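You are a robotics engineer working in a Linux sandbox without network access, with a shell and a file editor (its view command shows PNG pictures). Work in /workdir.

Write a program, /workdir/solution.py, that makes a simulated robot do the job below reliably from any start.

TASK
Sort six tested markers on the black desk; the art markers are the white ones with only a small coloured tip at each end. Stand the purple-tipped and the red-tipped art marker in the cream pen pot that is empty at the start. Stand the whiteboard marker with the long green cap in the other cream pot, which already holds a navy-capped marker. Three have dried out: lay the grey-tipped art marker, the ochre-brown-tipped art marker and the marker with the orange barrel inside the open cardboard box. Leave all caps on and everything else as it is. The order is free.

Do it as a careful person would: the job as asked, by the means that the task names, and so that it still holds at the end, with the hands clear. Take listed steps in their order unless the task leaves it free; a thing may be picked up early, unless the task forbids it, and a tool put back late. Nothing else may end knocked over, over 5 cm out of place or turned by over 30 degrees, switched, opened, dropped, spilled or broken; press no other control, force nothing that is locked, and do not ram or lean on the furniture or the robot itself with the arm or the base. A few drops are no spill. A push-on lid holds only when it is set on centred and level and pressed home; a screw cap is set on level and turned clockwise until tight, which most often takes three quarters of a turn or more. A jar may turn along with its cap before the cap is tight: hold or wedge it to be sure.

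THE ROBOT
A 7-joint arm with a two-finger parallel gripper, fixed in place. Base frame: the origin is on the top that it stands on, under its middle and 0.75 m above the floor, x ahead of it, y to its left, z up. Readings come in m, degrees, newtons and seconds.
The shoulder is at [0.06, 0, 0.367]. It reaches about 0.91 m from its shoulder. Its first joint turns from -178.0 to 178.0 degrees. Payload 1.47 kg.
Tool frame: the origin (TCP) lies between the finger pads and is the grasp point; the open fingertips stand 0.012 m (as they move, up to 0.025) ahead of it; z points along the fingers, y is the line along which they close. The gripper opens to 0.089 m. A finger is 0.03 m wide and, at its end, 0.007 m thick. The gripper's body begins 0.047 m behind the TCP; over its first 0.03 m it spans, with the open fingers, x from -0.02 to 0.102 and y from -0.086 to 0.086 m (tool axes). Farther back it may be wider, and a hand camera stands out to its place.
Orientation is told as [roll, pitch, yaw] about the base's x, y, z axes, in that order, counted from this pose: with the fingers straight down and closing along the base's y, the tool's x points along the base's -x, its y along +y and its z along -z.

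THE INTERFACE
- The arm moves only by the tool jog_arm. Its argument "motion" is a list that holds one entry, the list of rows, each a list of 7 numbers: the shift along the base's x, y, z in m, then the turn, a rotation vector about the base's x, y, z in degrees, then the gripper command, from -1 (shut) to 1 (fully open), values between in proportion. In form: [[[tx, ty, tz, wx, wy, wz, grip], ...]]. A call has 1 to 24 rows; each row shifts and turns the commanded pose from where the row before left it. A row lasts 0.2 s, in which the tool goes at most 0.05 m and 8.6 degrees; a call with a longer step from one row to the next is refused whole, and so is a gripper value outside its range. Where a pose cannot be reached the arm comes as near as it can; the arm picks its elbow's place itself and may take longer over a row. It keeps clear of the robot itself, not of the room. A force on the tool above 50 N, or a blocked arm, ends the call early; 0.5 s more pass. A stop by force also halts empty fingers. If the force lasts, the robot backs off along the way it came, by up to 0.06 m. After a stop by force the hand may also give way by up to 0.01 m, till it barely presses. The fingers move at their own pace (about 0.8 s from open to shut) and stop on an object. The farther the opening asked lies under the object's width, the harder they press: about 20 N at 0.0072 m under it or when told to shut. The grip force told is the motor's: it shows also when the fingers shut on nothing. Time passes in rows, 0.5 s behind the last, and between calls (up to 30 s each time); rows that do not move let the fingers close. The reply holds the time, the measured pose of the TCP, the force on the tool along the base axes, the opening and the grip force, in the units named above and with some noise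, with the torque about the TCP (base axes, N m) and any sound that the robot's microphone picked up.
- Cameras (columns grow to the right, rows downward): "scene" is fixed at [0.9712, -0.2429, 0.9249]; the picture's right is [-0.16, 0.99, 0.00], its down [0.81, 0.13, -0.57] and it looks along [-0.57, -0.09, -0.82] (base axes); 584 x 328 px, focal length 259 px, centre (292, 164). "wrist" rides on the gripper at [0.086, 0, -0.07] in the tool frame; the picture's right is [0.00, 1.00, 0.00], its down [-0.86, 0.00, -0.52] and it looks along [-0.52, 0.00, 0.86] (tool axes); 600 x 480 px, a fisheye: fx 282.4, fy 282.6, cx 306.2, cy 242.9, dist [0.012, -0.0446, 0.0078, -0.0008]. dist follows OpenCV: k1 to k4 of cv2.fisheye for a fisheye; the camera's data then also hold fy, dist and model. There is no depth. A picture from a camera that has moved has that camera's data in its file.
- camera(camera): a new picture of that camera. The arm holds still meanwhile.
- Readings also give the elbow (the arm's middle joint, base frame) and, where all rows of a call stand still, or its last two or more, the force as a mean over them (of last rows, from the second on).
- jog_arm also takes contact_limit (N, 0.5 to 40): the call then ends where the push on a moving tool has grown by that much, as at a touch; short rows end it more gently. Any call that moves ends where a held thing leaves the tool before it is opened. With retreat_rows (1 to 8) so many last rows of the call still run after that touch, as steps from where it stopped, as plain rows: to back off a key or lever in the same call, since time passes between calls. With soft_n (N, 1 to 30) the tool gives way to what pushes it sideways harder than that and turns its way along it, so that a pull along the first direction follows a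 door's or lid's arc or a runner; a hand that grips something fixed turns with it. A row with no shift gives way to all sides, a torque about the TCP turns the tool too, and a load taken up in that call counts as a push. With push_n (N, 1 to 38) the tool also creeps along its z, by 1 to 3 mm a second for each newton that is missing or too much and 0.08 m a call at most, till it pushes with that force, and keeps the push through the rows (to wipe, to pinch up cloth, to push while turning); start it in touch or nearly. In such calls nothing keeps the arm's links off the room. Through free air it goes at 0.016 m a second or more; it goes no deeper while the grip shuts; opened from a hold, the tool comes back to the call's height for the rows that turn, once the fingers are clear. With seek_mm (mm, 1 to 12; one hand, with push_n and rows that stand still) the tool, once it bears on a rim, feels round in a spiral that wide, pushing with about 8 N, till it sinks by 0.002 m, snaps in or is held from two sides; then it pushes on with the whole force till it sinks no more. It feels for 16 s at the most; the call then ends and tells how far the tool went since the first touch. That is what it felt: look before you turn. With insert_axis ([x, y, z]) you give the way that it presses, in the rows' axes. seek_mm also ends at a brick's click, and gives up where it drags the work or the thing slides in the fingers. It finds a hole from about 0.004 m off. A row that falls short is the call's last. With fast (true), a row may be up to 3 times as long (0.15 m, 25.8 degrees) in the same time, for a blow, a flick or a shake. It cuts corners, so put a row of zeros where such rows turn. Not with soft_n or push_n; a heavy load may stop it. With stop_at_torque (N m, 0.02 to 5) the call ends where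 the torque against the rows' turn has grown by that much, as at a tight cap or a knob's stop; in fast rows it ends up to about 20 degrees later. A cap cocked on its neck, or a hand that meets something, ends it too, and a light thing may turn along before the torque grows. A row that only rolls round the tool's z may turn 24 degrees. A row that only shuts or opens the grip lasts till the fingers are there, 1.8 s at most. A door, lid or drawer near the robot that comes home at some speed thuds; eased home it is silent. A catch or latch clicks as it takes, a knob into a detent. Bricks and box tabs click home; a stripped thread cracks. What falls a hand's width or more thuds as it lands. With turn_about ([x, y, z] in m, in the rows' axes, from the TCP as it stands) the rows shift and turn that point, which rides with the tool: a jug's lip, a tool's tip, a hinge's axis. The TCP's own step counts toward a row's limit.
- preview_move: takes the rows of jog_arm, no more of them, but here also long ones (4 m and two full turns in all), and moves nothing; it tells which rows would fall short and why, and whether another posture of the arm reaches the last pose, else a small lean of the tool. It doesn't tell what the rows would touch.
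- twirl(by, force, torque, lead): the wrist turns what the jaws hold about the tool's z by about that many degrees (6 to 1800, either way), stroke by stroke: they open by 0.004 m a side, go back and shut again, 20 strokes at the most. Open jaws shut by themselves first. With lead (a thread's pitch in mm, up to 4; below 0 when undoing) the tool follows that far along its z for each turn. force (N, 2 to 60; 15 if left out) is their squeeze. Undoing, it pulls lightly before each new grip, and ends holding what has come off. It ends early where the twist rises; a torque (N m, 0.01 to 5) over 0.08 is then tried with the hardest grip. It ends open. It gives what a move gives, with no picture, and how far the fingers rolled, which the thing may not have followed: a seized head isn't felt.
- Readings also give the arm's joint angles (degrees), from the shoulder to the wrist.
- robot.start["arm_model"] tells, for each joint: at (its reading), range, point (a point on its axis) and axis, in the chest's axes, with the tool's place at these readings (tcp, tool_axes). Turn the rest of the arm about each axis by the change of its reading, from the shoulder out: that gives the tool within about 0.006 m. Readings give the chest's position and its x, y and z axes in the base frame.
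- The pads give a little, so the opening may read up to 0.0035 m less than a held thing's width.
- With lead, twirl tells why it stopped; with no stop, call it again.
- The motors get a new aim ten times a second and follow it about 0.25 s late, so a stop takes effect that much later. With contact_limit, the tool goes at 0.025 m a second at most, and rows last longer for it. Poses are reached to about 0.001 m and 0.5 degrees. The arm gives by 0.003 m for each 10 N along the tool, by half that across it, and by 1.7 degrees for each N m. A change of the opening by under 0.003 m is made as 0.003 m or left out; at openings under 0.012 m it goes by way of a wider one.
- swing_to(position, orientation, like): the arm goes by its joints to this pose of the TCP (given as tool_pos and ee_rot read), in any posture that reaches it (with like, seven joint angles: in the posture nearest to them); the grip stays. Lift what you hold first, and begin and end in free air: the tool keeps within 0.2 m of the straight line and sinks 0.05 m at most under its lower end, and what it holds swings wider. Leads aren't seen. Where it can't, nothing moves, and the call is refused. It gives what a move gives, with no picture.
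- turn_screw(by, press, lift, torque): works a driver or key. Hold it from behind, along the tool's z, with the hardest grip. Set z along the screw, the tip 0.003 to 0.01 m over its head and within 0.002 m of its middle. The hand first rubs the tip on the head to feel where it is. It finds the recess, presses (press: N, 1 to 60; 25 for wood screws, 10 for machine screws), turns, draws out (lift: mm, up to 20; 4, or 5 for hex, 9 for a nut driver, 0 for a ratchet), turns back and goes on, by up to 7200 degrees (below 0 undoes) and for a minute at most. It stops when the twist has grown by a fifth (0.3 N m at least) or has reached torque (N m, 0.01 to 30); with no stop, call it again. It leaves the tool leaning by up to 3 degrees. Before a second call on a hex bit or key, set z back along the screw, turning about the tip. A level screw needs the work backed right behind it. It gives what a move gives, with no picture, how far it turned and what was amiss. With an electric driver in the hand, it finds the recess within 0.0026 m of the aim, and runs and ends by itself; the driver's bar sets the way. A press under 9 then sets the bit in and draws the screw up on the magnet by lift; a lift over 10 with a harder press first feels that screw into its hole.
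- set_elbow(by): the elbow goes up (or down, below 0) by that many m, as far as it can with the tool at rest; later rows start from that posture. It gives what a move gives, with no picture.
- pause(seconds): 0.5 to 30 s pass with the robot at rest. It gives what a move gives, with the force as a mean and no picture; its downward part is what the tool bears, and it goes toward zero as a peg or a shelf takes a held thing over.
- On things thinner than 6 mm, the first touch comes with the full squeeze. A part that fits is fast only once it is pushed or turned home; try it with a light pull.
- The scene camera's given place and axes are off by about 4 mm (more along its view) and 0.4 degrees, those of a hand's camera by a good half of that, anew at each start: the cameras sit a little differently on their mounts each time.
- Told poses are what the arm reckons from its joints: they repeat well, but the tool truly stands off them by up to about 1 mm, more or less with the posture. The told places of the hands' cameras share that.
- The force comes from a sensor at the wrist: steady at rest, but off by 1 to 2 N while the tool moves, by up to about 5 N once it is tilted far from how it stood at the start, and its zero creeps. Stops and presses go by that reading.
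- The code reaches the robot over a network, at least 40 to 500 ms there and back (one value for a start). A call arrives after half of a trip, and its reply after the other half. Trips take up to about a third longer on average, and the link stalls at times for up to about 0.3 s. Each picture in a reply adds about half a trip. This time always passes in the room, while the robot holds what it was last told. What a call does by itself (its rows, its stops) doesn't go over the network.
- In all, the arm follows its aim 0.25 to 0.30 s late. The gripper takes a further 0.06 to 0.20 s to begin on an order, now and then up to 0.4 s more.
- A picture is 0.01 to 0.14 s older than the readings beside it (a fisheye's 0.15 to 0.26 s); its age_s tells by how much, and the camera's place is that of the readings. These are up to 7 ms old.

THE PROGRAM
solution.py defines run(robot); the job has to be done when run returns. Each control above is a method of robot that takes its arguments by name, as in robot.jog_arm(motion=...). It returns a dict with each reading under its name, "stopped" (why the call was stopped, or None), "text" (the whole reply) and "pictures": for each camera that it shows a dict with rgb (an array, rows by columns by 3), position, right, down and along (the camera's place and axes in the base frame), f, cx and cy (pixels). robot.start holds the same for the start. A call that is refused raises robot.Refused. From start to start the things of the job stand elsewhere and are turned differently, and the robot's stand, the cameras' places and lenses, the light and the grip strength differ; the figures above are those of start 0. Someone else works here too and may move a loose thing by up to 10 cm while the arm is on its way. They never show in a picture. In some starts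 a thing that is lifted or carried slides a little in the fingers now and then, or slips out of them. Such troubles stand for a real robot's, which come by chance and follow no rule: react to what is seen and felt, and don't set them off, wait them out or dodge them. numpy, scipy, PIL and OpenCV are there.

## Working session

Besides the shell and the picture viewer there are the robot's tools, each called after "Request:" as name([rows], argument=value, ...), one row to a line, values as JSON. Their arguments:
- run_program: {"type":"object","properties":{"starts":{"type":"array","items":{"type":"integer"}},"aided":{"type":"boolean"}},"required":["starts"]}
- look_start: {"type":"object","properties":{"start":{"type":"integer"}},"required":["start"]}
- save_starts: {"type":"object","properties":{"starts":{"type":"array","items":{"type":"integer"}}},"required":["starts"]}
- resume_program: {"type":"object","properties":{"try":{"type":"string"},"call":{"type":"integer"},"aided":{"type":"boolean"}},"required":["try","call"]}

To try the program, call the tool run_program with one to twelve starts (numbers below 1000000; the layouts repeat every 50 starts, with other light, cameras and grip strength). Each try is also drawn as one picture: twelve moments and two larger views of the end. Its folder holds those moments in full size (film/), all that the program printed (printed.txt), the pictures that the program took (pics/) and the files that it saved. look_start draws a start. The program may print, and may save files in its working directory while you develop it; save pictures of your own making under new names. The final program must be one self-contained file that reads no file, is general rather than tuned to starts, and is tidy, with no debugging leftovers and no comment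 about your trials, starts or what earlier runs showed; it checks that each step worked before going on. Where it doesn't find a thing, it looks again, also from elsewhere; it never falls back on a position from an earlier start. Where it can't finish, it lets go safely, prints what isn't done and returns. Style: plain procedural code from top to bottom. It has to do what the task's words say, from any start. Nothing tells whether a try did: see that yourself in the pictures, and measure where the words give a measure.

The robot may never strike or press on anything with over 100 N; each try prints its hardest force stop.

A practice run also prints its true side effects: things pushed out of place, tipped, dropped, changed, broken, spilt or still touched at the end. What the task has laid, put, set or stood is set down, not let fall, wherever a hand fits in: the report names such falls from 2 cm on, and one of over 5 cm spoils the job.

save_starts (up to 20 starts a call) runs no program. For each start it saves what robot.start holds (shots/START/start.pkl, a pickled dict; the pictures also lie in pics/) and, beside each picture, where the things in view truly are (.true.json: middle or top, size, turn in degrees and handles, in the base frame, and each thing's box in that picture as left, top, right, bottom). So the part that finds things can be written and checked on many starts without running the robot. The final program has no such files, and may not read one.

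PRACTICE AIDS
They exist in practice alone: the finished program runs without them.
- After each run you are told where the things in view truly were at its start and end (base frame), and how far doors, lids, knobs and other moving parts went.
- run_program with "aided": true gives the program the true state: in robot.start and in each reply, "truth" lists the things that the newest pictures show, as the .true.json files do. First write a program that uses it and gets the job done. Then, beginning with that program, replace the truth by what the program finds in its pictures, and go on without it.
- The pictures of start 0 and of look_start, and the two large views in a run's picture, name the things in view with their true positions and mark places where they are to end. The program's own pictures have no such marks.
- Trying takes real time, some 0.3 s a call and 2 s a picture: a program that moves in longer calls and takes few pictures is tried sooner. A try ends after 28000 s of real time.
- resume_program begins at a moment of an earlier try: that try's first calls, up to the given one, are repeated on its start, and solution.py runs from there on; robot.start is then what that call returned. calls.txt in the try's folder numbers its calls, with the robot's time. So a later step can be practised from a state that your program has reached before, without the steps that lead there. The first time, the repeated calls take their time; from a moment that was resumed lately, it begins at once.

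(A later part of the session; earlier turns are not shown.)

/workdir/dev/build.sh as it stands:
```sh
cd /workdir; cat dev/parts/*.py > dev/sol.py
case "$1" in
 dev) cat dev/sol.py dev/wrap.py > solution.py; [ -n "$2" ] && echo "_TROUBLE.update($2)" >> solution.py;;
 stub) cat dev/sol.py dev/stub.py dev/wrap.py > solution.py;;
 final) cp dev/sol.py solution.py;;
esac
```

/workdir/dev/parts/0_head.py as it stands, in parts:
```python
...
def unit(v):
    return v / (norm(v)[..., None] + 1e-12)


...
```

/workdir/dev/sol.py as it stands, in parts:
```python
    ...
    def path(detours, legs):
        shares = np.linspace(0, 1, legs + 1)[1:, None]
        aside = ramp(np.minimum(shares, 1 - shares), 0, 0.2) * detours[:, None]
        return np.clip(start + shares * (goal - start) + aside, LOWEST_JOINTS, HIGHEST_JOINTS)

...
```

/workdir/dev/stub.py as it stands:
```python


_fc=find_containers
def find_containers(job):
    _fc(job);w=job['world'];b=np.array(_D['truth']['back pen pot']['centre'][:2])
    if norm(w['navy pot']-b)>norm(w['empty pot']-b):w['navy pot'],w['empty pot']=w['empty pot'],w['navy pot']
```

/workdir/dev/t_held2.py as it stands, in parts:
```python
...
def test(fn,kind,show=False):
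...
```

```bash
cd /workdir; cat dev/parts/5_move* dev/parts/6_know* dev/parts/7_job*
```

```text
# ---------------------------------------------------------------- moving and looking

def tool_pose(job):
    axes = Rotation.from_euler('xyz', job['reading']['ee_rot'], degrees=True).as_matrix() * [-1, 1, -1]
    return np.array(job['reading']['tool_pos']), axes


def has_reached(job, position, axes):
    here, now = tool_pose(job)
    return norm(position - here) < 0.004 and np.abs(axes - now).max() < 0.04


def take_reading(job, reading):
    """Keep a reply. False if the call was stopped or the held marker has left the fingers, which is then taken to lie under them."""
    job['reading'], name = reading, job['held']
    if name and abs(reading['gripper_width'] - 2 * MARKERS[name]['radius'] + 0.001) > 0.004:
        job['world'][name] = job['world'][name] + middle_of(carried(*tool_pose(job), job['in hand'])) - middle_of(job['world'][name])
        job['held'], job['opening'] = None, max(reading['gripper_width'], PICK_OPENING)
        return False
    return not reading['stopped']


def jog(job, step, count=1, **options):
    """Make a step (a shift and a turn in degrees) in so many rows, with the grip as it is meant to be."""
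    grip = -1.0 if job['held'] else min(2 * job['opening'] / WIDE_OPEN - 1, 1.0)
    row = np.append(step / count, grip).tolist()
    return take_reading(job, job['robot'].jog_arm(motion=[[row] * count], **options))


def move(job, position, axes, **options):
    """Take the tool straight to a nearby pose. True if it got there."""
    here, now = tool_pose(job)
    shift, turn = position - here, Rotation.from_matrix(axes @ now.T).as_rotvec(degrees=True)
    count = int(np.clip(np.ceil(max(norm(shift) / (0.003 if options else 0.025), norm(turn) / 5)), 2, 24))
    return jog(job, np.append(shift, turn), count, **options) and has_reached(job, position, axes)


def open_to(job, opening):
    job['held'], job['opening'] = None, opening
    if abs(job['reading']['gripper_width'] - opening) > 0.003:
        jog(job, np.zeros(6))


def shut_on(job, name):
    """Shut the fingers on a marker. True if they stop at its width."""
    position, axes = tool_pose(job)
    job['in hand'] = (job['world'][name] - position) @ axes * [1, 0, 1]
    job['held'], job['opening'] = name, 2 * MARKERS[name]['radius']
    jog(job, np.zeros(6))
    return bool(job['held'])


def swing(job, joints, halvings=2):
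    """Move by the joints to a nearby posture, if need be in shorter legs or straight. True unless that went wrong."""
    _, _, (position,), (axes,) = chain_of(joints[None])
    orientation = Rotation.from_matrix(axes * [-1, 1, -1]).as_euler('xyz', degrees=True)
    try:
        return take_reading(job, job['robot'].swing_to(position=position.tolist(), orientation=orientation.tolist(),
                                                       like=np.degrees(joints).tolist()))
    except job['robot'].Refused:
        if not halvings:
            return move(job, position, axes)
        return all(swing(job, leg, halvings - 1) for leg in ((present_joints(job) + joints) / 2, joints))


def travel(job, position, axes):
    """Take the tool through free air to a pose. True if it got there."""
    goal = joints_for(position[None], axes[None])[0][0]
    return all(swing(job, joints) for joints in plan_path(job, goal)) and has_reached(job, position, axes)


def picture_of(job, camera):
    take_reading(job, job['robot'].pause(seconds=0.5))
    return job['robot'].camera(camera=camera)['pictures'][camera]


def view_past_hand(job, picture):
    """A view of a wrist picture that leaves out what the fingers and a held marker hide."""
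    centres, radii = arm_balls(present_joints(job)[None], job['reading']['gripper_width'])
    balls = [(centre, radius) for centre, radius in zip(centres[0], radii) if radius < 0.015]
    if job['held']:
        balls += [(centre, 0.009) for centre in np.linspace(*carried(*tool_pose(job), job['in hand']), 30)]
    return make_view(picture, job['white'], balls)


def look_at(job, target, distance, attempt=0, like=None):
    """A wrist picture of a target, from another side on each further attempt."""
    if not job['held']:
        open_to(job, WIDE_OPEN)
    slant = 0.35 * min(attempt, 1) * level(2.4 * attempt)
    travel(job, *plan_look(job, target, distance, slant, present_joints(job) if like is None else like))
    return picture_of(job, 'wrist')


# ---------------------------------------------------------------- keeping track of things

def contents_of(job, goal):
    return [name for name in job['inside'] if job['inside'][name] == goal]


def update_fence(job):
    job['fence'] = fence_round([SHOULDER] + [middle_of(place) for place in job['world'].values()])


def containers_in(job, view, goal, middle, span):
    """Good fits of a pot or of the box with their scores, the best first, leaving out the other pot."""
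    others = [job['world'][pot] for pot in POTS if pot != goal and pot in job['world']]
    fits = boxes_in(view, middle, span) if goal == 'box' else pots_in(view, middle, span)
    return [(place, score) for place, score in fits
            if score > 0.35 and all(norm(place[:2] - other) > 0.085 for other in others)]


def has_stayed(job, view, goal):
    """Whether a view shows a pot or the box where it was last found."""
    before = job['world'][goal]
    return any(norm(place[:2] - before[:2]) < 0.012 and norm(np.sin(place[2:] - before[2:])) < 0.1
               for place, _ in containers_in(job, view, goal, before, 0.06))


def note_container(job, view, goal, least=0.0):
    """Find a pot or the box near where it was last seen, with at least this score. What is in it moves along."""
    world = job['world']
    places = [place for place, score in containers_in(job, view, goal, world[goal], 0.14) if score > least]
    if not places:
        return False
    place = places[0] if goal == 'box' else min(places, key=lambda place: norm(place - world[goal]))
    turn = np.eye(3)
    if goal == 'box':
        place[2] -= np.pi * np.round((place[2] - world[goal][2]) / np.pi)
        turn = Rotation.from_rotvec((place[2] - world[goal][2]) * UP).as_matrix()
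    for name in contents_of(job, goal):
        world[name] = carried(middle_of(place), turn, world[name] - middle_of(world[goal]))
    world[goal] = place
    return True


def note_marker(job, view, name, middle, span, least, moved=np.inf):
    """Find a marker that lies round about the middle, with at least this score and not moved any farther."""
    floor = floor_under(name, job['world'][name]) if name in job['loose'] else DESK
    ends, score = marker_in(view, name, middle, span, floor, job['world']['box'])
    before = job['world'].get(name, ends)
    if score < least or norm(middle_of(ends) - middle_of(before)) > moved:
        return False
    if name != 'green' and dot(ends[1] - ends[0], before[1] - before[0]) < 0:
        ends = turned_round(name, ends)
    job['world'][name] = ends
    job['loose'].add(name)
    return True


def note_markers(job, view, names, middle, span, least):
    """Look for these markers in a view and follow any other that shows well. Returns those not found."""
    for name in job['loose'] - set(names):
        note_marker(job, view, name, middle, span, 0.7, 0.13)
    return [name for name in names if not note_marker(job, view, name, middle, span, least)]


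def note_held(job, picture):
    """Follow the held marker if it has slid or turned in the fingers."""
    job['in hand'] = held_in(make_view(picture, job['white']), job['held'], *tool_pose(job), job['in hand'])


def note_cap(job, picture):
    """Tell at which end the held orange marker has its black cap, which hardly shows against the desk."""
    in_front = cap_in_front(make_view(picture, job['white']), carried(*tool_pose(job), job['in hand']))
    if in_front is not None and in_front != (job['in hand'][1, 0] > job['in hand'][0, 0]):
        job['in hand'] = turned_round('orange', job['in hand'])
    return in_front is not None


def note_contents(job, view, goal, names):
    """Find those of these markers that stand in a pot or lie flat in the box."""
    world, seen = job['world'], {}
    if goal in POTS:
        fits = {name: standing_in(view, name, world[goal]) for name in names}
        seen = {name: ends for name, (ends, score) in fits.items() if score > 0.55}
    else:
        for barrel in {MARKERS[name]['barrel'] for name in names}:
            alike = [name for name in names if MARKERS[name]['barrel'] == barrel]
            found = boxed_in(view, alike[0], world[goal])
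            gaps = [[norm(middle_of(ends) - middle_of(world[name])) for ends in found] for name in alike]
            seen.update({alike[row]: found[column] for row, column in zip(*linear_sum_assignment(gaps))})
    world.update(seen)
    job['inside'].update(dict.fromkeys(seen, goal))


def look_into(job, goal, attempt, like=None, newcomers=()):
    """A picture of a pot or the box from above, in which it has been found; else None."""
    for _ in range(2):
        before = middle_of(job['world'][goal])
        picture = look_at(job, before + (0.1 if goal in POTS else 0.02) * UP, 0.3 if job['held'] else 0.24, attempt, like)
        if job['held']:
            note_held(job, picture)
        view = view_past_hand(job, picture)
        if not note_container(job, view, goal):
            return None
        if norm(middle_of(job['world'][goal]) - before) < 0.03:
            break
    note_contents(job, view, goal, [*contents_of(job, goal), *newcomers])
    return picture


def check_inside(job, name, goal):
    """Look into a pot or the box, from other sides if need be. True if the marker is in it."""
    return any(look_into(job, goal, attempt, newcomers=[name]) and name in job['inside'] for attempt in range(3))


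def guess_containers(job, goals, refuted):
    """Place these containers where the scene camera or the wrist camera now shows them best."""
    scene, wrist = picture_of(job, 'scene'), picture_of(job, 'wrist')
    views = make_view(scene, white_of(scene)), view_past_hand(job, wrist)
    for goal in goals:
        job['world'].pop(goal, None)
    for goal in goals:
        fits = [(place, score) for view in views for place, score in containers_in(job, view, goal, SHOULDER, 1.0)
                if all(norm(middle_of(place) - wrong) > 0.05 for wrong in refuted)]
        if fits:
            job['world'][goal] = max(fits, key=lambda fit: fit[1])[0]
    update_fence(job)


def find_containers(job):
    """Find the box and the two pots, each confirmed from above, and tell which pot holds the navy marker."""
    world, unsure, refuted, navy = job['world'], list(CONTAINERS), [], {}
    guess_containers(job, unsure, refuted)
    for setback in range(6):
        for goal in [goal for goal in unsure if goal in world]:
            picture = look_into(job, goal, 0) or look_into(job, goal, 1)
            if not picture:
                refuted.append(middle_of(world[goal]))
                continue
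            unsure.remove(goal)
            if goal in POTS:
                navy[goal] = standing_in(view_past_hand(job, picture), 'navy', world[goal])
        if not unsure:
            break
        look_at(job, middle_of(SHOULDER) + 0.45 * level(0.7 * (setback % 3 - 1)), 0.45, setback)
        guess_containers(job, unsure, refuted)
    if unsure:
        return False
    if navy['empty pot'][1] > navy['navy pot'][1]:
        world['empty pot'], world['navy pot'] = world['navy pot'], world['empty pot']
    world['navy'], score = max(navy.values(), key=lambda fit: fit[1])
    if score > 0.55:
        job['inside']['navy'] = 'navy pot'
    return score > 0.55 or check_inside(job, 'navy', 'navy pot')


def find_markers(job, names, places):
    """Look at one place after the other until these markers are found. True if they all are."""
    for attempt, place in enumerate(places):
        view = without_paper(view_past_hand(job, look_at(job, place, 0.36, attempt)))
        names = note_markers(job, view, names, place, 0.3, max(0.66 - 0.04 * attempt, 0.52))
        if not names:
            return True
    return False


def survey_places(job):
    """Places at which to look for markers: between the empty pot and the box, and where others have lain."""
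    world = job['world']
    pot, box = middle_of(world['empty pot']), middle_of(world['box'])
    for share in (0.4, 0.15, 0.6, 0.3, 0.85):
        yield pot + share * (box - pot)
        known = [world[name] for name in job['loose']] + list(job['picked at'].values())
        if known:
            yield np.mean([middle_of(place) for place in known], 0)


def find_nearby(job, name):
    """Look from several sides at where a marker was last. It may lie flat, or rest on a rim or on another marker."""
    place = middle_of(job['world'][name])
    views = [without_paper(view_past_hand(job, look_at(job, place, 0.32, attempt))) for attempt in range(4)]
    for view in views:
        note_markers(job, view, [name], place, 0.3, 0.62)
    ends, score = max((propped_in(views[k:] + views[:k], name, place, job['world']['box']) for k in range(2)), key=lambda fit: fit[1])
    if score > 0.5 and ends[:, 2].max() > 0.016:
        job['world'][name] = ends
        job['loose'].add(name)
    return name in job['loose']


def find_again(job, name):
    """Search for a marker round where it was last, then in its container, then all over the desk."""
    job['loose'].discard(name)
    if name in job['world'] and (find_nearby(job, name) or check_inside(job, name, GOALS[name])):
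        return True
    return find_markers(job, [name], survey_places(job))


# ---------------------------------------------------------------- the steps of the job

def hover_over(job, name, position, axes):
    """Go to a pose above a marker and see it and its neighbours from there. True if it still lies as it did."""
    before = job['world'][name]
    open_to(job, PICK_OPENING)
    if not travel(job, position, axes):
        return False
    view = without_paper(view_past_hand(job, picture_of(job, 'wrist')))
    for goal in CONTAINERS:
        if norm(middle_of(job['world'][goal]) - middle_of(before)) < 0.27 and not has_stayed(job, view, goal):
            note_container(job, view, goal, 0.5)
    missing = note_markers(job, view, [name], middle_of(before), 0.14, max(0.62 - 0.04 * job['setbacks'][name], 0.5))
    return not missing and norm(job['world'][name] - before).max() < 0.015


def rake_in(job, name):
    """Draw a marker that is too far off for a grip toward the robot with the fingertips. True if it was tried."""
    (tilt, gap, pull), cost = plan_rake(job, name)
    (position,), (axes,), outward = rake_pose(name, job['world'][name], tilt, -gap)
    if cost > FEASIBLE or not hover_over(job, name, position + 0.04 * UP - 0.1 * axes[:, 2], axes):
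        return False
    ends = job['world'][name]
    for share, drawn, height in ((1, -gap, 0.035), (1, -gap, 0), (0.7, 0.03, 0), (0.45, 0.015 + pull / 2, 0), (0.2, pull, 0)):
        (position,), (axes,), _ = rake_pose(name, ends, share * tilt, drawn)
        move(job, position + height * UP, axes, contact_limit=12 if drawn > 0 else 4)
        if job['reading']['stopped'] and drawn > 0:
            break
    position, axes = tool_pose(job)
    move(job, position + PICK_LIFT * UP, axes)
    job['world'][name] = ends - pull * outward
    return True


def pick_up(job, name, way, grip):
    """Take a marker with this grip and lift it. True if it is in the fingers."""
    ends = job['world'][name]
    (position,), (axes,) = grip_pose(name, ends[::way], grip[None])
    planned = grip_cost(job, name, GOALS[name], ends[::way], grip[None])
    if not hover_over(job, name, position + PICK_LIFT * UP, axes):
        return False
    ends = job['world'][name]
    if grip_cost(job, name, GOALS[name], ends[::way], grip[None]) > planned + FEASIBLE / 2:
        return False
    (position,), (axes,) = grip_pose(name, ends[::way], grip[None])
    if move(job, position + 0.04 * UP, axes, contact_limit=4):
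        move(job, position - 0.0035 * UP, axes, contact_limit=3)
        move(job, tool_pose(job)[0] + 0.001 * UP, axes)
    if has_reached(job, position, axes) and shut_on(job, name):
        job['loose'].discard(name)
        job['picked at'].setdefault(name, np.append(middle_of(ends)[:2], np.arctan2(*(ends[1] - ends[0])[1::-1])))
    else:
        open_to(job, job['opening'])
    move(job, position + PICK_LIFT * UP, axes)
    return bool(job['held'])


def resting_pose(job, goal, settings):
    return [part[0] for part in rest_pose(job, job['held'], goal, job['in hand'][None], settings[None])]


def still_in_line(job, goal, settings, planned, goal_in_view):
    """Look at the held marker, and at its goal if that is in view. True if the planned pose needs little correction."""
    picture = picture_of(job, 'wrist')
    if not job['held']:
        return False
    note_held(job, picture)
    if goal_in_view and not has_stayed(job, view_past_hand(job, picture), goal):
        return False
    position, axes, _ = resting_pose(job, goal, settings)
    return norm(position - planned[0]) < 0.02 and np.abs(axes - planned[1]).max() < 0.15


def lower_onto(job, goal, settings):
    """Bring the held marker down to a goal in checked stages and let go. True if it was let go there."""
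    name = job['held']
    planned = position, axes, rise = resting_pose(job, goal, settings)
    if not travel(job, position + rise, axes) or not still_in_line(job, goal, settings, planned, False):
        return False
    position, axes, rise = resting_pose(job, goal, settings)
    ready = move(job, position + 0.68 * rise, axes, contact_limit=3) and still_in_line(job, goal, settings, planned, goal != 'desk')
    if ready:
        position, axes, rise = resting_pose(job, goal, settings)
        by_touch = 0.0 if goal in POTS else settings[3] + 0.001
        if move(job, position + 0.64 * rise, axes, contact_limit=3):
            move(job, position - by_touch * UP, axes, contact_limit=3)
        ready = bool(job['held']) and tool_pose(job)[0][2] < position[2] + max(0.018 - by_touch, 0.005)
    if ready:
        job['world'][name] = carried(*tool_pose(job), job['in hand'])
        open_to(job, release_opening(name))
    move(job, position + rise, axes)
    return ready


def put_down(job, goal):
    """Set the held marker down in a pot or in the box. True if it was let go there."""
    name = job['held']
    settings, cap_known = plan_rest(job, name, goal)[0], False
    for attempt in range(5):
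        if not job['held']:
            break
        position, axes, rise = resting_pose(job, goal, settings)
        picture = look_into(job, goal, attempt, joints_for((position + rise)[None], axes[None])[0][0])
        if not picture or not job['held']:
            continue
        cap_known = name != 'orange' or note_cap(job, picture) or cap_known or attempt > 2
        settings, cost = plan_rest(job, name, goal)
        if cost > FEASIBLE + 6:
            break
        if cap_known and lower_onto(job, goal, settings):
            return True
    return False


def put_back(job):
    """Lay the held marker down where it was first taken from, or failing that on what is under the hand."""
    for _ in range(3):
        if job['held']:
            lower_onto(job, 'desk', plan_rest(job, job['held'], 'desk')[0])
    if job['held']:
        position, axes = tool_pose(job)
        move(job, position * [1, 1, 0], axes, contact_limit=3)
        open_to(job, PICK_OPENING)
        move(job, position, axes)


def sort_marker(job, name):
    """Take a marker from the desk to its goal, after drawing it nearer if need be. True if it is then seen there."""
    goal, world, setbacks = GOALS[name], job['world'], job['setbacks'][name]
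    way, grip, cost = plan_grip(job, name, goal)
    if cost > FEASIBLE / (1 + setbacks) and norm((middle_of(world[name]) - SHOULDER)[:2]) > 0.72 and rake_in(job, name):
        if not find_markers(job, [name], [middle_of(world[name])] * 2):
            return False
        way, grip, cost = plan_grip(job, name, goal)
    if cost > FEASIBLE + 5 * setbacks or not pick_up(job, name, way, grip):
        return False
    if put_down(job, goal):
        return check_inside(job, name, goal)
    put_back(job)
    return False


def next_marker(job):
    """The marker to sort next: the nearest, but the orange one first and any that gave trouble last."""
    def rank(name):
        distance = norm(middle_of(job['world'][name]) - SHOULDER) if name in job['loose'] else np.inf
        return job['setbacks'][name] // 2, name != 'orange', distance

    return min((name for name in GOALS if name not in job['inside'] and job['setbacks'][name] < 7), key=rank, default=None)


def run(robot):
    job = {'robot': robot, 'reading': robot.start, 'white': white_of(robot.start['pictures']['wrist']),
           'world': {}, 'loose': set(), 'inside': {}, 'picked at': {}, 'setbacks': dict.fromkeys(GOALS, 0),
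           'held': None, 'opening': WIDE_OPEN}
    if find_containers(job):
        find_markers(job, GOALS, survey_places(job))
        update_fence(job)
        while name := next_marker(job):
            if name not in job['loose'] or not sort_marker(job, name):
                job['setbacks'][name] += 1 if find_again(job, name) else 3
    for name in GOALS:
        if name not in job['inside']:
            print(f'Not done: the {name} marker was not seen in the {GOALS[name]}.')
```

```bash
cd /workdir; cat dev/t_held2.py; cat dev/wrap.py; cat dev/sum.sh; ls /tmp/held.pkl; ls runs
```

```text
import sys;sys.path.insert(0,'/workdir/dev')
import sol,pickle
from sol import *
np.set_printoptions(precision=1,suppress=True,linewidth=200)
def perturb(ends,slide,turn):
    along=unit(ends[1]-ends[0]);pivot=ends[0]+dot([0,0,0.018]-ends[0],along)*along
    return (ends-pivot+slide*along)@Rotation.from_rotvec([0,-turn,0]).as_matrix()+pivot
def variant(v,kind):
    w=v['white']
    if 'log' in kind: w=np.log(np.maximum(w,0)/0.1+1)/2.4
    if 'hat' in kind:
        sheet=cv2.morphologyEx(np.nan_to_num(w,nan=1.1),cv2.MORPH_OPEN,np.ones((1,71)));w=(w-sheet)*(1+2*sheet)
    return dict(v,white=w.astype(np.float32))
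def test(fn,kind,show=False):
    rng=np.random.default_rng(1);R={}
    for x in pickle.load(open('/tmp/held.pkl','rb')):
        v=variant(make_view(x['picture'],x['white']),kind);ex=perturb(x['ends'],rng.uniform(-0.012,0.012),rng.uniform(-0.3,0.3))
        got=fn(v,x['name'],*x['pose'],ex);same=fn(v,x['name'],*x['pose'],x['ends'])
        r=[1e3*norm(ex-x['ends']).max(),1e3*norm(got-x['ends']).max(),1e3*norm(same-x['ends']).max()]
        R.setdefault({'purple':'art pot','red':'art pot','grey':'art box','brown':'art box'}.get(x['name'],x['name']),[]).append(r)
        if show and (r[1]>15 or r[2]>5):print(x['tag'],x['name'],x['where'],np.round(r))
    for k,r in R.items():
        r=np.array(r);print(kind,k,'before',np.percentile(r[:,0],[50,90]),'after',np.percentile(r[:,1],[50,75,90,97,100]),'false alarms',(r[:,2]>5).sum(),'of',len(r))
if __name__=='__main__':
    for kind in sys.argv[1:]:test(held_in,kind)


# ================= development wrapper (not part of the final program)
import pickle as _pk, time as _time, copy as _copy, traceback as _tb
np.set_printoptions(precision=3, suppress=True, linewidth=220)
_KEY={'purple':'purple-tipped art marker','red':'red-tipped art marker','brown':'brown-tipped art marker','grey':'grey-tipped art marker','green':'green-capped Fernsteep whiteboard marker','orange':'orange permanent marker','empty pot':'front pen pot','navy pot':'back pen pot','box':'cardboard box'}
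_TROUBLE={}
_F=open('trace.txt','w')
_D={'log':[],'truth':{},'stack':[],'job':None}
class _Robot:
    def __init__(s,r): s.r=r;s.start=r.start;s.Refused=r.Refused;s.n=0;s.moved=set();s.rng=np.random.default_rng(int(r.start['pictures']['scene']['rgb'].sum())+_TROUBLE.get('seed',0));s.note(r.start)
    def note(s,x):
        for t in x.get('truth') or []:
            if 'centre' in t:
                o=_D['truth'].get(t['name']);j=_D['job']
                if o and j and t['name'] in _KEY.values() and t['name']!=_KEY.get(j['held']) and norm(np.subtract(o['centre'],t['centre']))>0.008:_p('MOVED',t['name'],o['centre'],t['centre'],o.get('yaw'),t.get('yaw'),t.get('tilt'))
                _D['truth'][t['name']]=t
    def __getattr__(s,k):
        def call(**kw):
            s.n+=1
            try: x=getattr(s.r,k)(**kw)
            except s.Refused as e: _p('REFUSED',k,str(e)[:300]);raise
            s.note(x);job=_D['job']
            if _TROUBLE.get('drop') and job['held'] and k in('swing_to','jog_arm') and 'contact_limit' not in kw and x['tool_pos'][2]>0.125 and x['gripper_width']>0.01 and s.rng.random()<_TROUBLE['drop']:
                d=s.rng.uniform(0,0.015)*level(s.rng.uniform(0,7))
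                s.r.jog_arm(motion=[[[*d,0,0,0,g] for g in(-1,-0.3,-0.3,-0.3)]])
                x=dict(s.r.jog_arm(motion=[[[0,0,0,0,0,0,-1]]]),stopped='the held thing left the tool (test)');s.note(x);_p('TESTDROP',job['held'],np.array(x['tool_pos']))
            if _TROUBLE.get('move') and k=='swing_to' and len(job['picked at'])+len(job['loose'])>5 and s.rng.random()<_TROUBLE['move']:
                aim=[n for f in _D['stack'][::-1] for n in f[1:] if n in job['loose'] or n in POTS+('box',)]
                n=aim[0] if aim and s.rng.random()<0.7 else s.rng.choice([*job['loose'],*POTS,'box'])
                if n not in s.moved:
                    s.moved.add(n);w=job['world'];d=s.rng.uniform(0.02,0.1)*level(s.rng.uniform(0,7));a=s.rng.uniform(-0.5,0.5);m=middle_of(w[n]);T=Rotation.from_rotvec(a*UP).as_matrix()
                    for o in ([n] if n in MARKERS else contents_of(job,n)):w[o]=carried(m+d,T,w[o]-m)
                    if n not in MARKERS:w[n]=w[n]+[d[0],d[1],a][:len(w[n])]
                    _p('TESTMOVE',n,d,'%.2f'%a)
            if k=='camera':
                _D['log'].append(dict(call=s.n,stack=list(_D['stack']),picture=x['pictures'][kw['camera']],truth=x.get('truth'),job=_copy.deepcopy({a:({c:d for c,d in b.items() if c!='pictures'} if a=='reading' else b) for a,b in job.items() if a!='robot'})))
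                _p('picture',len(_D['log'])-1,kw['camera'])
            elif k=='swing_to':
                d=np.array(x['joint angles'])-kw['like']
                _p('swing',np.array(x['tool_pos']),np.round(x['joint angles']),'w %.4f'%x['gripper_width'],'OFF %s'%np.round(d) if np.abs(d).max()>12 else '','STOP '+x['stopped'][:90] if x['stopped'] else '')
            elif k=='jog_arm':
                _p('jog',np.array(x['tool_pos']),np.round(x['joint angles']),'w %.4f'%x['gripper_width'],'F',np.array(x['wrist_force']),'STOP '+x['stopped'][:90] if x['stopped'] else '','REACH' if 'reach' in x['text'] else '')
            elif k=='preview_move' and 'fall short' in x['text']:_p('PREVIEW',x['text'][:400])
            if k!='camera':
                for l in x['text'].split('\n'):
                    if 'sound' in l or 'heard' in l or 'thud' in l:_p('SOUND',l)
            return x
        return call
def _p(*a):
    j=_D['job'];_F.flush();print('%3d %5.1f'%(j['robot'].n,j['reading']['clock']) if j else '',' '*len(_D['stack']),*a,file=_F)
def _short(v):
    if isinstance(v,dict):return '.'
    if isinstance(v,np.ndarray):return str(np.round(v,3).tolist()) if v.size<8 else 'arr'
    if isinstance(v,list) and v and isinstance(v[0],dict):return '..'
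    if isinstance(v,(tuple,list)):return '('+', '.join(_short(x) for x in v)+')'
    if isinstance(v,float):return '%.3f'%v
    return str(v)
def _err(job,n):
    t=_D['truth'].get(_KEY.get(n))
    if not t or n not in job['world']:return ''
    w=job['world'][n];c=np.array(t['centre'])
    if n in MARKERS:
        if job['held']==n:w=carried(*tool_pose(job),job['in hand'])
        a=unit(w[1]-w[0]);m=w.mean(0)-a*{'green':0.005,'orange':0.0028}.get(n,0)
        return 'ERR mm %s yaw %.1f tilt %.0f/%s'%(np.round(1e3*(m-c),1),(np.degrees(np.arctan2(a[1],a[0]))-t['yaw'])%180-90,np.degrees(np.arccos(a[2])),t['tilt'])
    return 'ERR mm %s'%np.round(1e3*(w[:2]-c[:2]),1)+(' yaw %.1f'%((np.degrees(w[2])-t['yaw']+90)%180-90) if n=='box' else '')
def _wrap(fname,enter):
    f=globals()[fname]
    def g(*a,**k):
        if isinstance(a[0],dict) and 'robot' in a[0]:_D['job']=a[0]
        names=[x for x in a if isinstance(x,str)]
        if enter:_p('>',fname,*names)
        _D['stack'].append((fname,*names))
        try:r=f(*a,**k)
        finally:_D['stack'].pop()
        e=''
        if fname=='note_contents':e=' '.join(n+(' '+_err(_D['job'],n) if n in _D['job']['inside'] else ' NOT SEEN') for n in a[3])
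        elif fname.startswith('note_'):e=_err(_D['job'],names[0] if names else _D['job']['held'])
        if fname=='held_in' and r is not a[4]:_p('SLID',_short(a[4]*1e3),_short(r*1e3))
        if fname=='find_nearby':e=_err(_D['job'],names[0])
        if fname=='held_in':pass
        elif fname=='marker_in':_D['score']='%.2f'%r[1]
        elif fname=='containers_in':_D['score']=' '.join('%.2f'%c for _,c in r[:2])
        elif fname=='note_marker' and not r and len(a)>6:pass
        elif fname!='look_at':_p('<',fname,*names,_short(r),_D.pop('score','') if fname.startswith(('note_','has_')) else '',e)
        return r
    globals()[fname]=g
for _n in 'find_nearby find_containers find_markers check_inside hover_over rake_in pick_up put_down put_back find_again lower_onto sort_marker look_at'.split():_wrap(_n,True)
for _n in 'propped_in has_stayed note_container note_marker note_held note_cap note_contents still_in_line plan_grip plan_rest plan_rake marker_in held_in standing_in containers_in'.split():
    if _n in globals():_wrap(_n,False)
_put_down=put_down
def put_down(job,goal):
    n=job['held'];R=job['robot']
    if _TROUBLE.get('paper') and n not in R.moved:
        R.moved.add(n);best=(0,)
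        for e in _D['log']:
            if e['stack'][-2:][0][0]=='find_markers':
                g=np.arange(-1,1,0.004);top=np.nan_to_num(sample(make_view(e['picture'],job['white']),'white',vector(g,g[:,None],0.0)))
                top[norm(vector(g,g[:,None],0.0)-middle_of(job['world']['empty pot']))>0.4]=0
                d=cv2.distanceTransform(cv2.erode((top>0.75*np.percentile(top[top>0.3],80)).astype(np.uint8),np.ones((2,2))),cv2.DIST_L2,5);r,c=np.unravel_index(d.argmax(),d.shape)
                best=max(best,(d.max(),g[c],g[r]))
        old,w=job['picked at'][n].copy(),job['world'][n].copy();job['picked at'][n]=np.array([best[1],best[2],old[2]+R.rng.uniform(-0.6,0.6)]);_p('TESTPAPER',n,best)
        put_back(job);job['picked at'][n]=old;job['world'][n]=w;return False
    return _put_down(job,goal)
_lower_onto=lower_onto
def lower_onto(job,goal,settings):
    n=job['held'];R=job['robot']
    if _TROUBLE.get('rim') and goal=='box' and n not in R.moved:
        R.moved.add(n);position,axes,rise=resting_pose(job,goal,settings);travel(job,position+rise,axes)
        yaw=job['world']['box'][2];d=R.rng.uniform(-0.05,0.05)*level(yaw)+R.rng.uniform(-0.03,0.03)*level(yaw+1.57)
        move(job,position+0.075*UP+d,Rotation.from_rotvec(R.rng.uniform(-1,1)*UP).as_matrix()@axes)
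        R.r.jog_arm(motion=[[[0,0,0,0,0,0,g] for g in(-0.3,-0.3,-0.3)]]);x=R.r.jog_arm(motion=[[[0,0,0.02,0,0,0,-0.3]]*3]);R.note(x);take_reading(job,x);_p('TESTRIM',n);return False
    return _lower_onto(job,goal,settings)
_run=run
def run(robot):
    t0=_time.time()
    try:_run(_Robot(robot))
    except Exception:print('CRASH',_tb.format_exc())
    finally:
        _F.close();_pk.dump(_D['log'],open('log.pkl','wb'));print('cpu %.0f real %.0f'%(_time.process_time(),_time.time()-t0))
# sh dev/sum.sh RUN : one-screen summary of the traces
for d in /workdir/runs/$(printf %03d $(expr $1 + 0))_start*; do
echo "== $(basename $d) $(tail -1 $d/trace.txt | awk '{print $1" calls "$2" s"}') $(cat $d/printed.txt | tr '\n' ' ' | cut -c1-${2:-300})"
grep -E "TEST|MOVED .*(pot|box)|SLID|STOP (the|stopped in row [0-9]:)|REACH|NOT SEEN|< (pick_up|hover_over|lower_onto|put_down|check_inside|find_again|find_nearby|find_markers).* False|> (find_again)|lower_onto desk" $d/trace.txt | sed 's/  */ /g;s/\. / /g;s/\.\]/]/g' | cut -c1-130 | head -${3:-14}
done
/tmp/held.pkl
002_start1
004_start2
005_start2
006_start2
007_start2
008_start13
008_start2
009_start0
009_start1
009_start11
009_start14
009_start17
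009_start24
009_start27
009_start3
009_start32
009_start4
009_start5
009_start6
010_start3
011_start50
011_start51
011_start53
011_start54
011_start55
011_start57
011_start63
011_start64
011_start74
011_start75
011_start86
011_start88
012_start100
012_start101
012_start102
012_start108
012_start110
012_start111
012_start112
012_start116
012_start127
012_start139
013_start101
014_start107
014_start109
014_start115
014_start118
014_start119
014_start120
014_start121
014_start122
014_start123
014_start125
014_start126
014_start128
015_start150
015_start151
015_start152
015_start153
015_start155
015_start161
015_start163
015_start177
016_start201
016_start211
017_start200
017_start205
017_start213
018_start200
018_start204
018_start230
018_start232
019_start202
019_start207
019_start214
019_start227
019_start236
019_start238
```

```bash
cd /workdir; rm -rf dev/parts_v3; cp -r dev/parts dev/parts_v3; python - <<'E'
import sys; sys.path.insert(0,'dev'); from ed import sub
sub('2','''    along = unit(expected[1] - expected[0])
    pivot =''','''    view = dict(view, white=np.log1p(10 * view['white']) / 2.4)
    along = unit(expected[1] - expected[0])
    pivot =''')
E
sh dev/build.sh dev; time python dev/t_held2.py plain
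```

```text
plain art pot before [20.3 32.8] after [ 4.3  6.5  9.7 19.3 28.3] false alarms 0 of 80
plain green before [16.8 29.4] after [ 5.6 10.6 16.7 21.6 29.1] false alarms 0 of 40
plain art box before [14.  23.5] after [ 7.7 13.2 22.  25.1 41.2] false alarms 3 of 80
plain orange before [15.6 24.3] after [ 9.4 14.8 21.1 24.1 26.6] false alarms 0 of 40
real	0m50.195s
user	0m50.129s
sys	0m0.211s
```

```bash
cd /workdir; cat > /tmp/a.py <<'E'
import sys;sys.path.insert(0,'/workdir/dev')
import t_held2,sol
t_held2.test(sol.held_in,'plain',True)
E
python /tmp/a.py | awk '{print}' | cut -c1-150 | grep -v "0.\]$"; cat dev/parts_v3/*.py > /tmp/sol_old.py; cat > /tmp/b.py <<'E'
import sys;sys.path.insert(0,'/workdir/dev');sys.path.insert(0,'/tmp')
import t_held2,sol_old
t_held2.test(sol_old.held_in,'plain')
E
python /tmp/b.py
```

```text
011.51:34 grey still_in_line [ 9. 12. 13.]
011.55:35 grey still_in_line [19.  8.  9.]
011.51:33 grey look_at [11. 13. 13.]
plain art pot before [20.3 32.8] after [ 4.3  6.5  9.7 19.3 28.3] false alarms 0 of 80
plain green before [16.8 29.4] after [ 5.6 10.6 16.7 21.6 29.1] false alarms 0 of 40
plain art box before [14.  23.5] after [ 7.7 13.2 22.  25.1 41.2] false alarms 3 of 80
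plain orange before [15.6 24.3] after [ 9.4 14.8 21.1 24.1 26.6] false alarms 0 of 40
plain art pot before [20.3 32.8] after [ 4.6  6.5  8.8 17.4 28.3] false alarms 0 of 80
plain green before [16.8 29.4] after [ 6.8 12.7 21.1 28.2 66.2] false alarms 0 of 40
plain art box before [14.  23.5] after [ 7.9 12.9 22.  25.1 42.3] false alarms 2 of 80
plain orange before [15.6 24.3] after [ 9.4 14.8 21.1 24.1 26.6] false alarms 0 of 40
```

```bash
cd /workdir; for f in dev/parts/*.py; do awk -v f=$(basename $f) 'length>120{print f":"NR": ("length") "$0}' $f; done
```

```text
1_see.py:26: (133)         cv2.circle(blind, np.rint(pixels_of(picture, centre)).astype(int).tolist(), int(radius / pixel_size(picture, centre)), 1, -1)
1_see.py:103: (121)     outward = level(facing + np.hstack([0.8 * limb * steps[::2], limb * np.sign(steps), np.pi + (np.pi - limb) * steps]))
1_see.py:201: (126)     on, over, beyond = (seen_mean(hue_match(name, hue_of(sample(view, 'rgb', round_about(view, head, along, size * radius)))))
2_find.py:6: (126)     ring = vector(grid[:, 0], grid[:, 1], height)[:, None] + np.linspace(0.015, 0.038, 8)[:, None] * level(2.4 * np.arange(8))
2_find.py:68: (126)     """The ends of a marker that may rest on a rim or on another marker, fitted to views from several sides, and its score."""
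2_find.py:92: (126)         if score > 0.6 and in_box(box, ends).all() and all(distance_to(name, other, ends.mean(0)) > 0.002 for other in found):
3_arm.py:5: (121) LOWEST_JOINTS, HIGHEST_JOINTS = np.radians([[-175, -116, -175, 0, -175, -80, -175], [175, 118, 175, 176, 175, 125, 175]])
3_arm.py:10: (121) FINGER_BALLS = np.array([[0.0035, 0.0035, 0.0035], [0.009, 0.0035, 0.0035], [0.017, 0.007, 0.007], [0.027, 0.007, 0.007],
3_arm.py:12: (127) HAND_BALLS = np.array([[0, y, z, r] for y in (-0.028, 0, 0.028) for z, r in ((-0.073, 0.033), (-0.10, 0.038), (-0.135, 0.042))]
3_arm.py:36: (123)     swivel = np.radians([0, 3, -3, 7, -7, 12, -12, 20, -20, 32, -32, 48, -48, 70, -70, 95, -95, 125, -125, 160, -160, 180])
3_arm.py:106: (125)     gaps = np.minimum(outside(np.abs(x) - 0.143, np.abs(y - 0.04) - 0.175, z - 0.107), np.hypot(x + 0.085, y - 0.16) - 0.035)
4_plan.py:28: (126)     return np.maximum(strain, top_strain) + np.max(crowded, 0) + shortfall(3 - np.abs(joints - top_joints)[:, 3:].max(1), 1.5)
4_plan.py:84: (140)         middle = [x, y, floor_of(goal) + MARKERS[name]['radius']] + settings[:, :1] * level(yaw) + settings[:, 1:2] * level(yaw + np.pi / 2)
4_plan.py:88: (122)     axes = frame(along, across) @ np.swapaxes(frame(unit(in_hand[:, 1] - in_hand[:, 0]), np.array([0.0, 1.0, 0.0])), 1, 2)
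4_plan.py:103: (121)     room = np.min([room_for(job['world'], centres + share * lift[:, None], radius, name) for share in (0, 0.2, 0.45)], 0)
4_plan.py:110: (131)         return cost + shortfall(room, 0.008) + (settings[:, 4] / 0.6) ** 2 + more_to_come * (0.04 - np.abs(settings[:, 1])) / 0.015
5_move.py:14: (133)     """Keep a reply. False if the call was stopped or the held marker has left the fingers, which is then taken to lie under them."""
5_move.py:17: (133)         job['world'][name] = job['world'][name] + middle_of(carried(*tool_pose(job), job['in hand'])) - middle_of(job['world'][name])
6_know.py:97: (122)         picture = look_at(job, before + (0.1 if goal in POTS else 0.02) * UP, 0.3 if job['held'] else 0.24, attempt, like)
6_know.py:182: (134)     ends, score = max((propped_in(views[k:] + views[:k], name, place, job['world']['box']) for k in range(2)), key=lambda fit: fit[1])
7_job.py:24: (126)     for share, drawn, height in ((1, -gap, 0.035), (1, -gap, 0), (0.7, 0.03, 0), (0.45, 0.015 + pull / 2, 0), (0.2, pull, 0)):
7_job.py:81: (132)     ready = move(job, position + 0.68 * rise, axes, contact_limit=3) and still_in_line(job, goal, settings, planned, goal != 'desk')
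7_job.py:149: (123)     return min((name for name in GOALS if name not in job['inside'] and job['setbacks'][name] < 7), key=rank, default=None)
```

```bash
cd /workdir; cat > dev/unused.py <<'E'
import ast,collections
src=open('dev/sol.py').read();t=ast.parse(src)
loads=collections.Counter(n.id for n in ast.walk(t) if isinstance(n,ast.Name) and isinstance(n.ctx,ast.Load))
top=[]
for n in t.body:
    if isinstance(n,ast.FunctionDef):top.append(n.name)
    elif isinstance(n,ast.Assign):top+=[x.id for x in ast.walk(n.targets[0]) if isinstance(x,ast.Name)]
    elif isinstance(n,(ast.Import,ast.ImportFrom)):top+=[a.asname or a.name for a in n.names]
print('unused top',[x for x in top if not loads[x]]);print('twice',[k for k,v in collections.Counter(top).items() if v>1])
for f in t.body:
    if isinstance(f,ast.FunctionDef):
        st={n.id for n in ast.walk(f) if isinstance(n,ast.Name) and isinstance(n.ctx,ast.Store)}|{a.arg for n in ast.walk(f) if isinstance(n,ast.arguments) for a in n.args}
        ld={n.id for n in ast.walk(f) if isinstance(n,ast.Name) and isinstance(n.ctx,ast.Load)}
        if st-ld-{'_'}:print(f.name,'unused',st-ld)
        if st&set(top):print(f.name,'shadows',st&set(top))
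        import builtins
        inner={n.name for n in ast.walk(f) if isinstance(n,ast.FunctionDef)}
        u={x for x in ld-st-set(top)-inner if not hasattr(builtins,x)}
        if u:print(f.name,'undefined',u)
E
python dev/unused.py
```

```text
unused top ['run']
twice []
outside undefined {'excesses'}
jog undefined {'options'}
move undefined {'options'}
```

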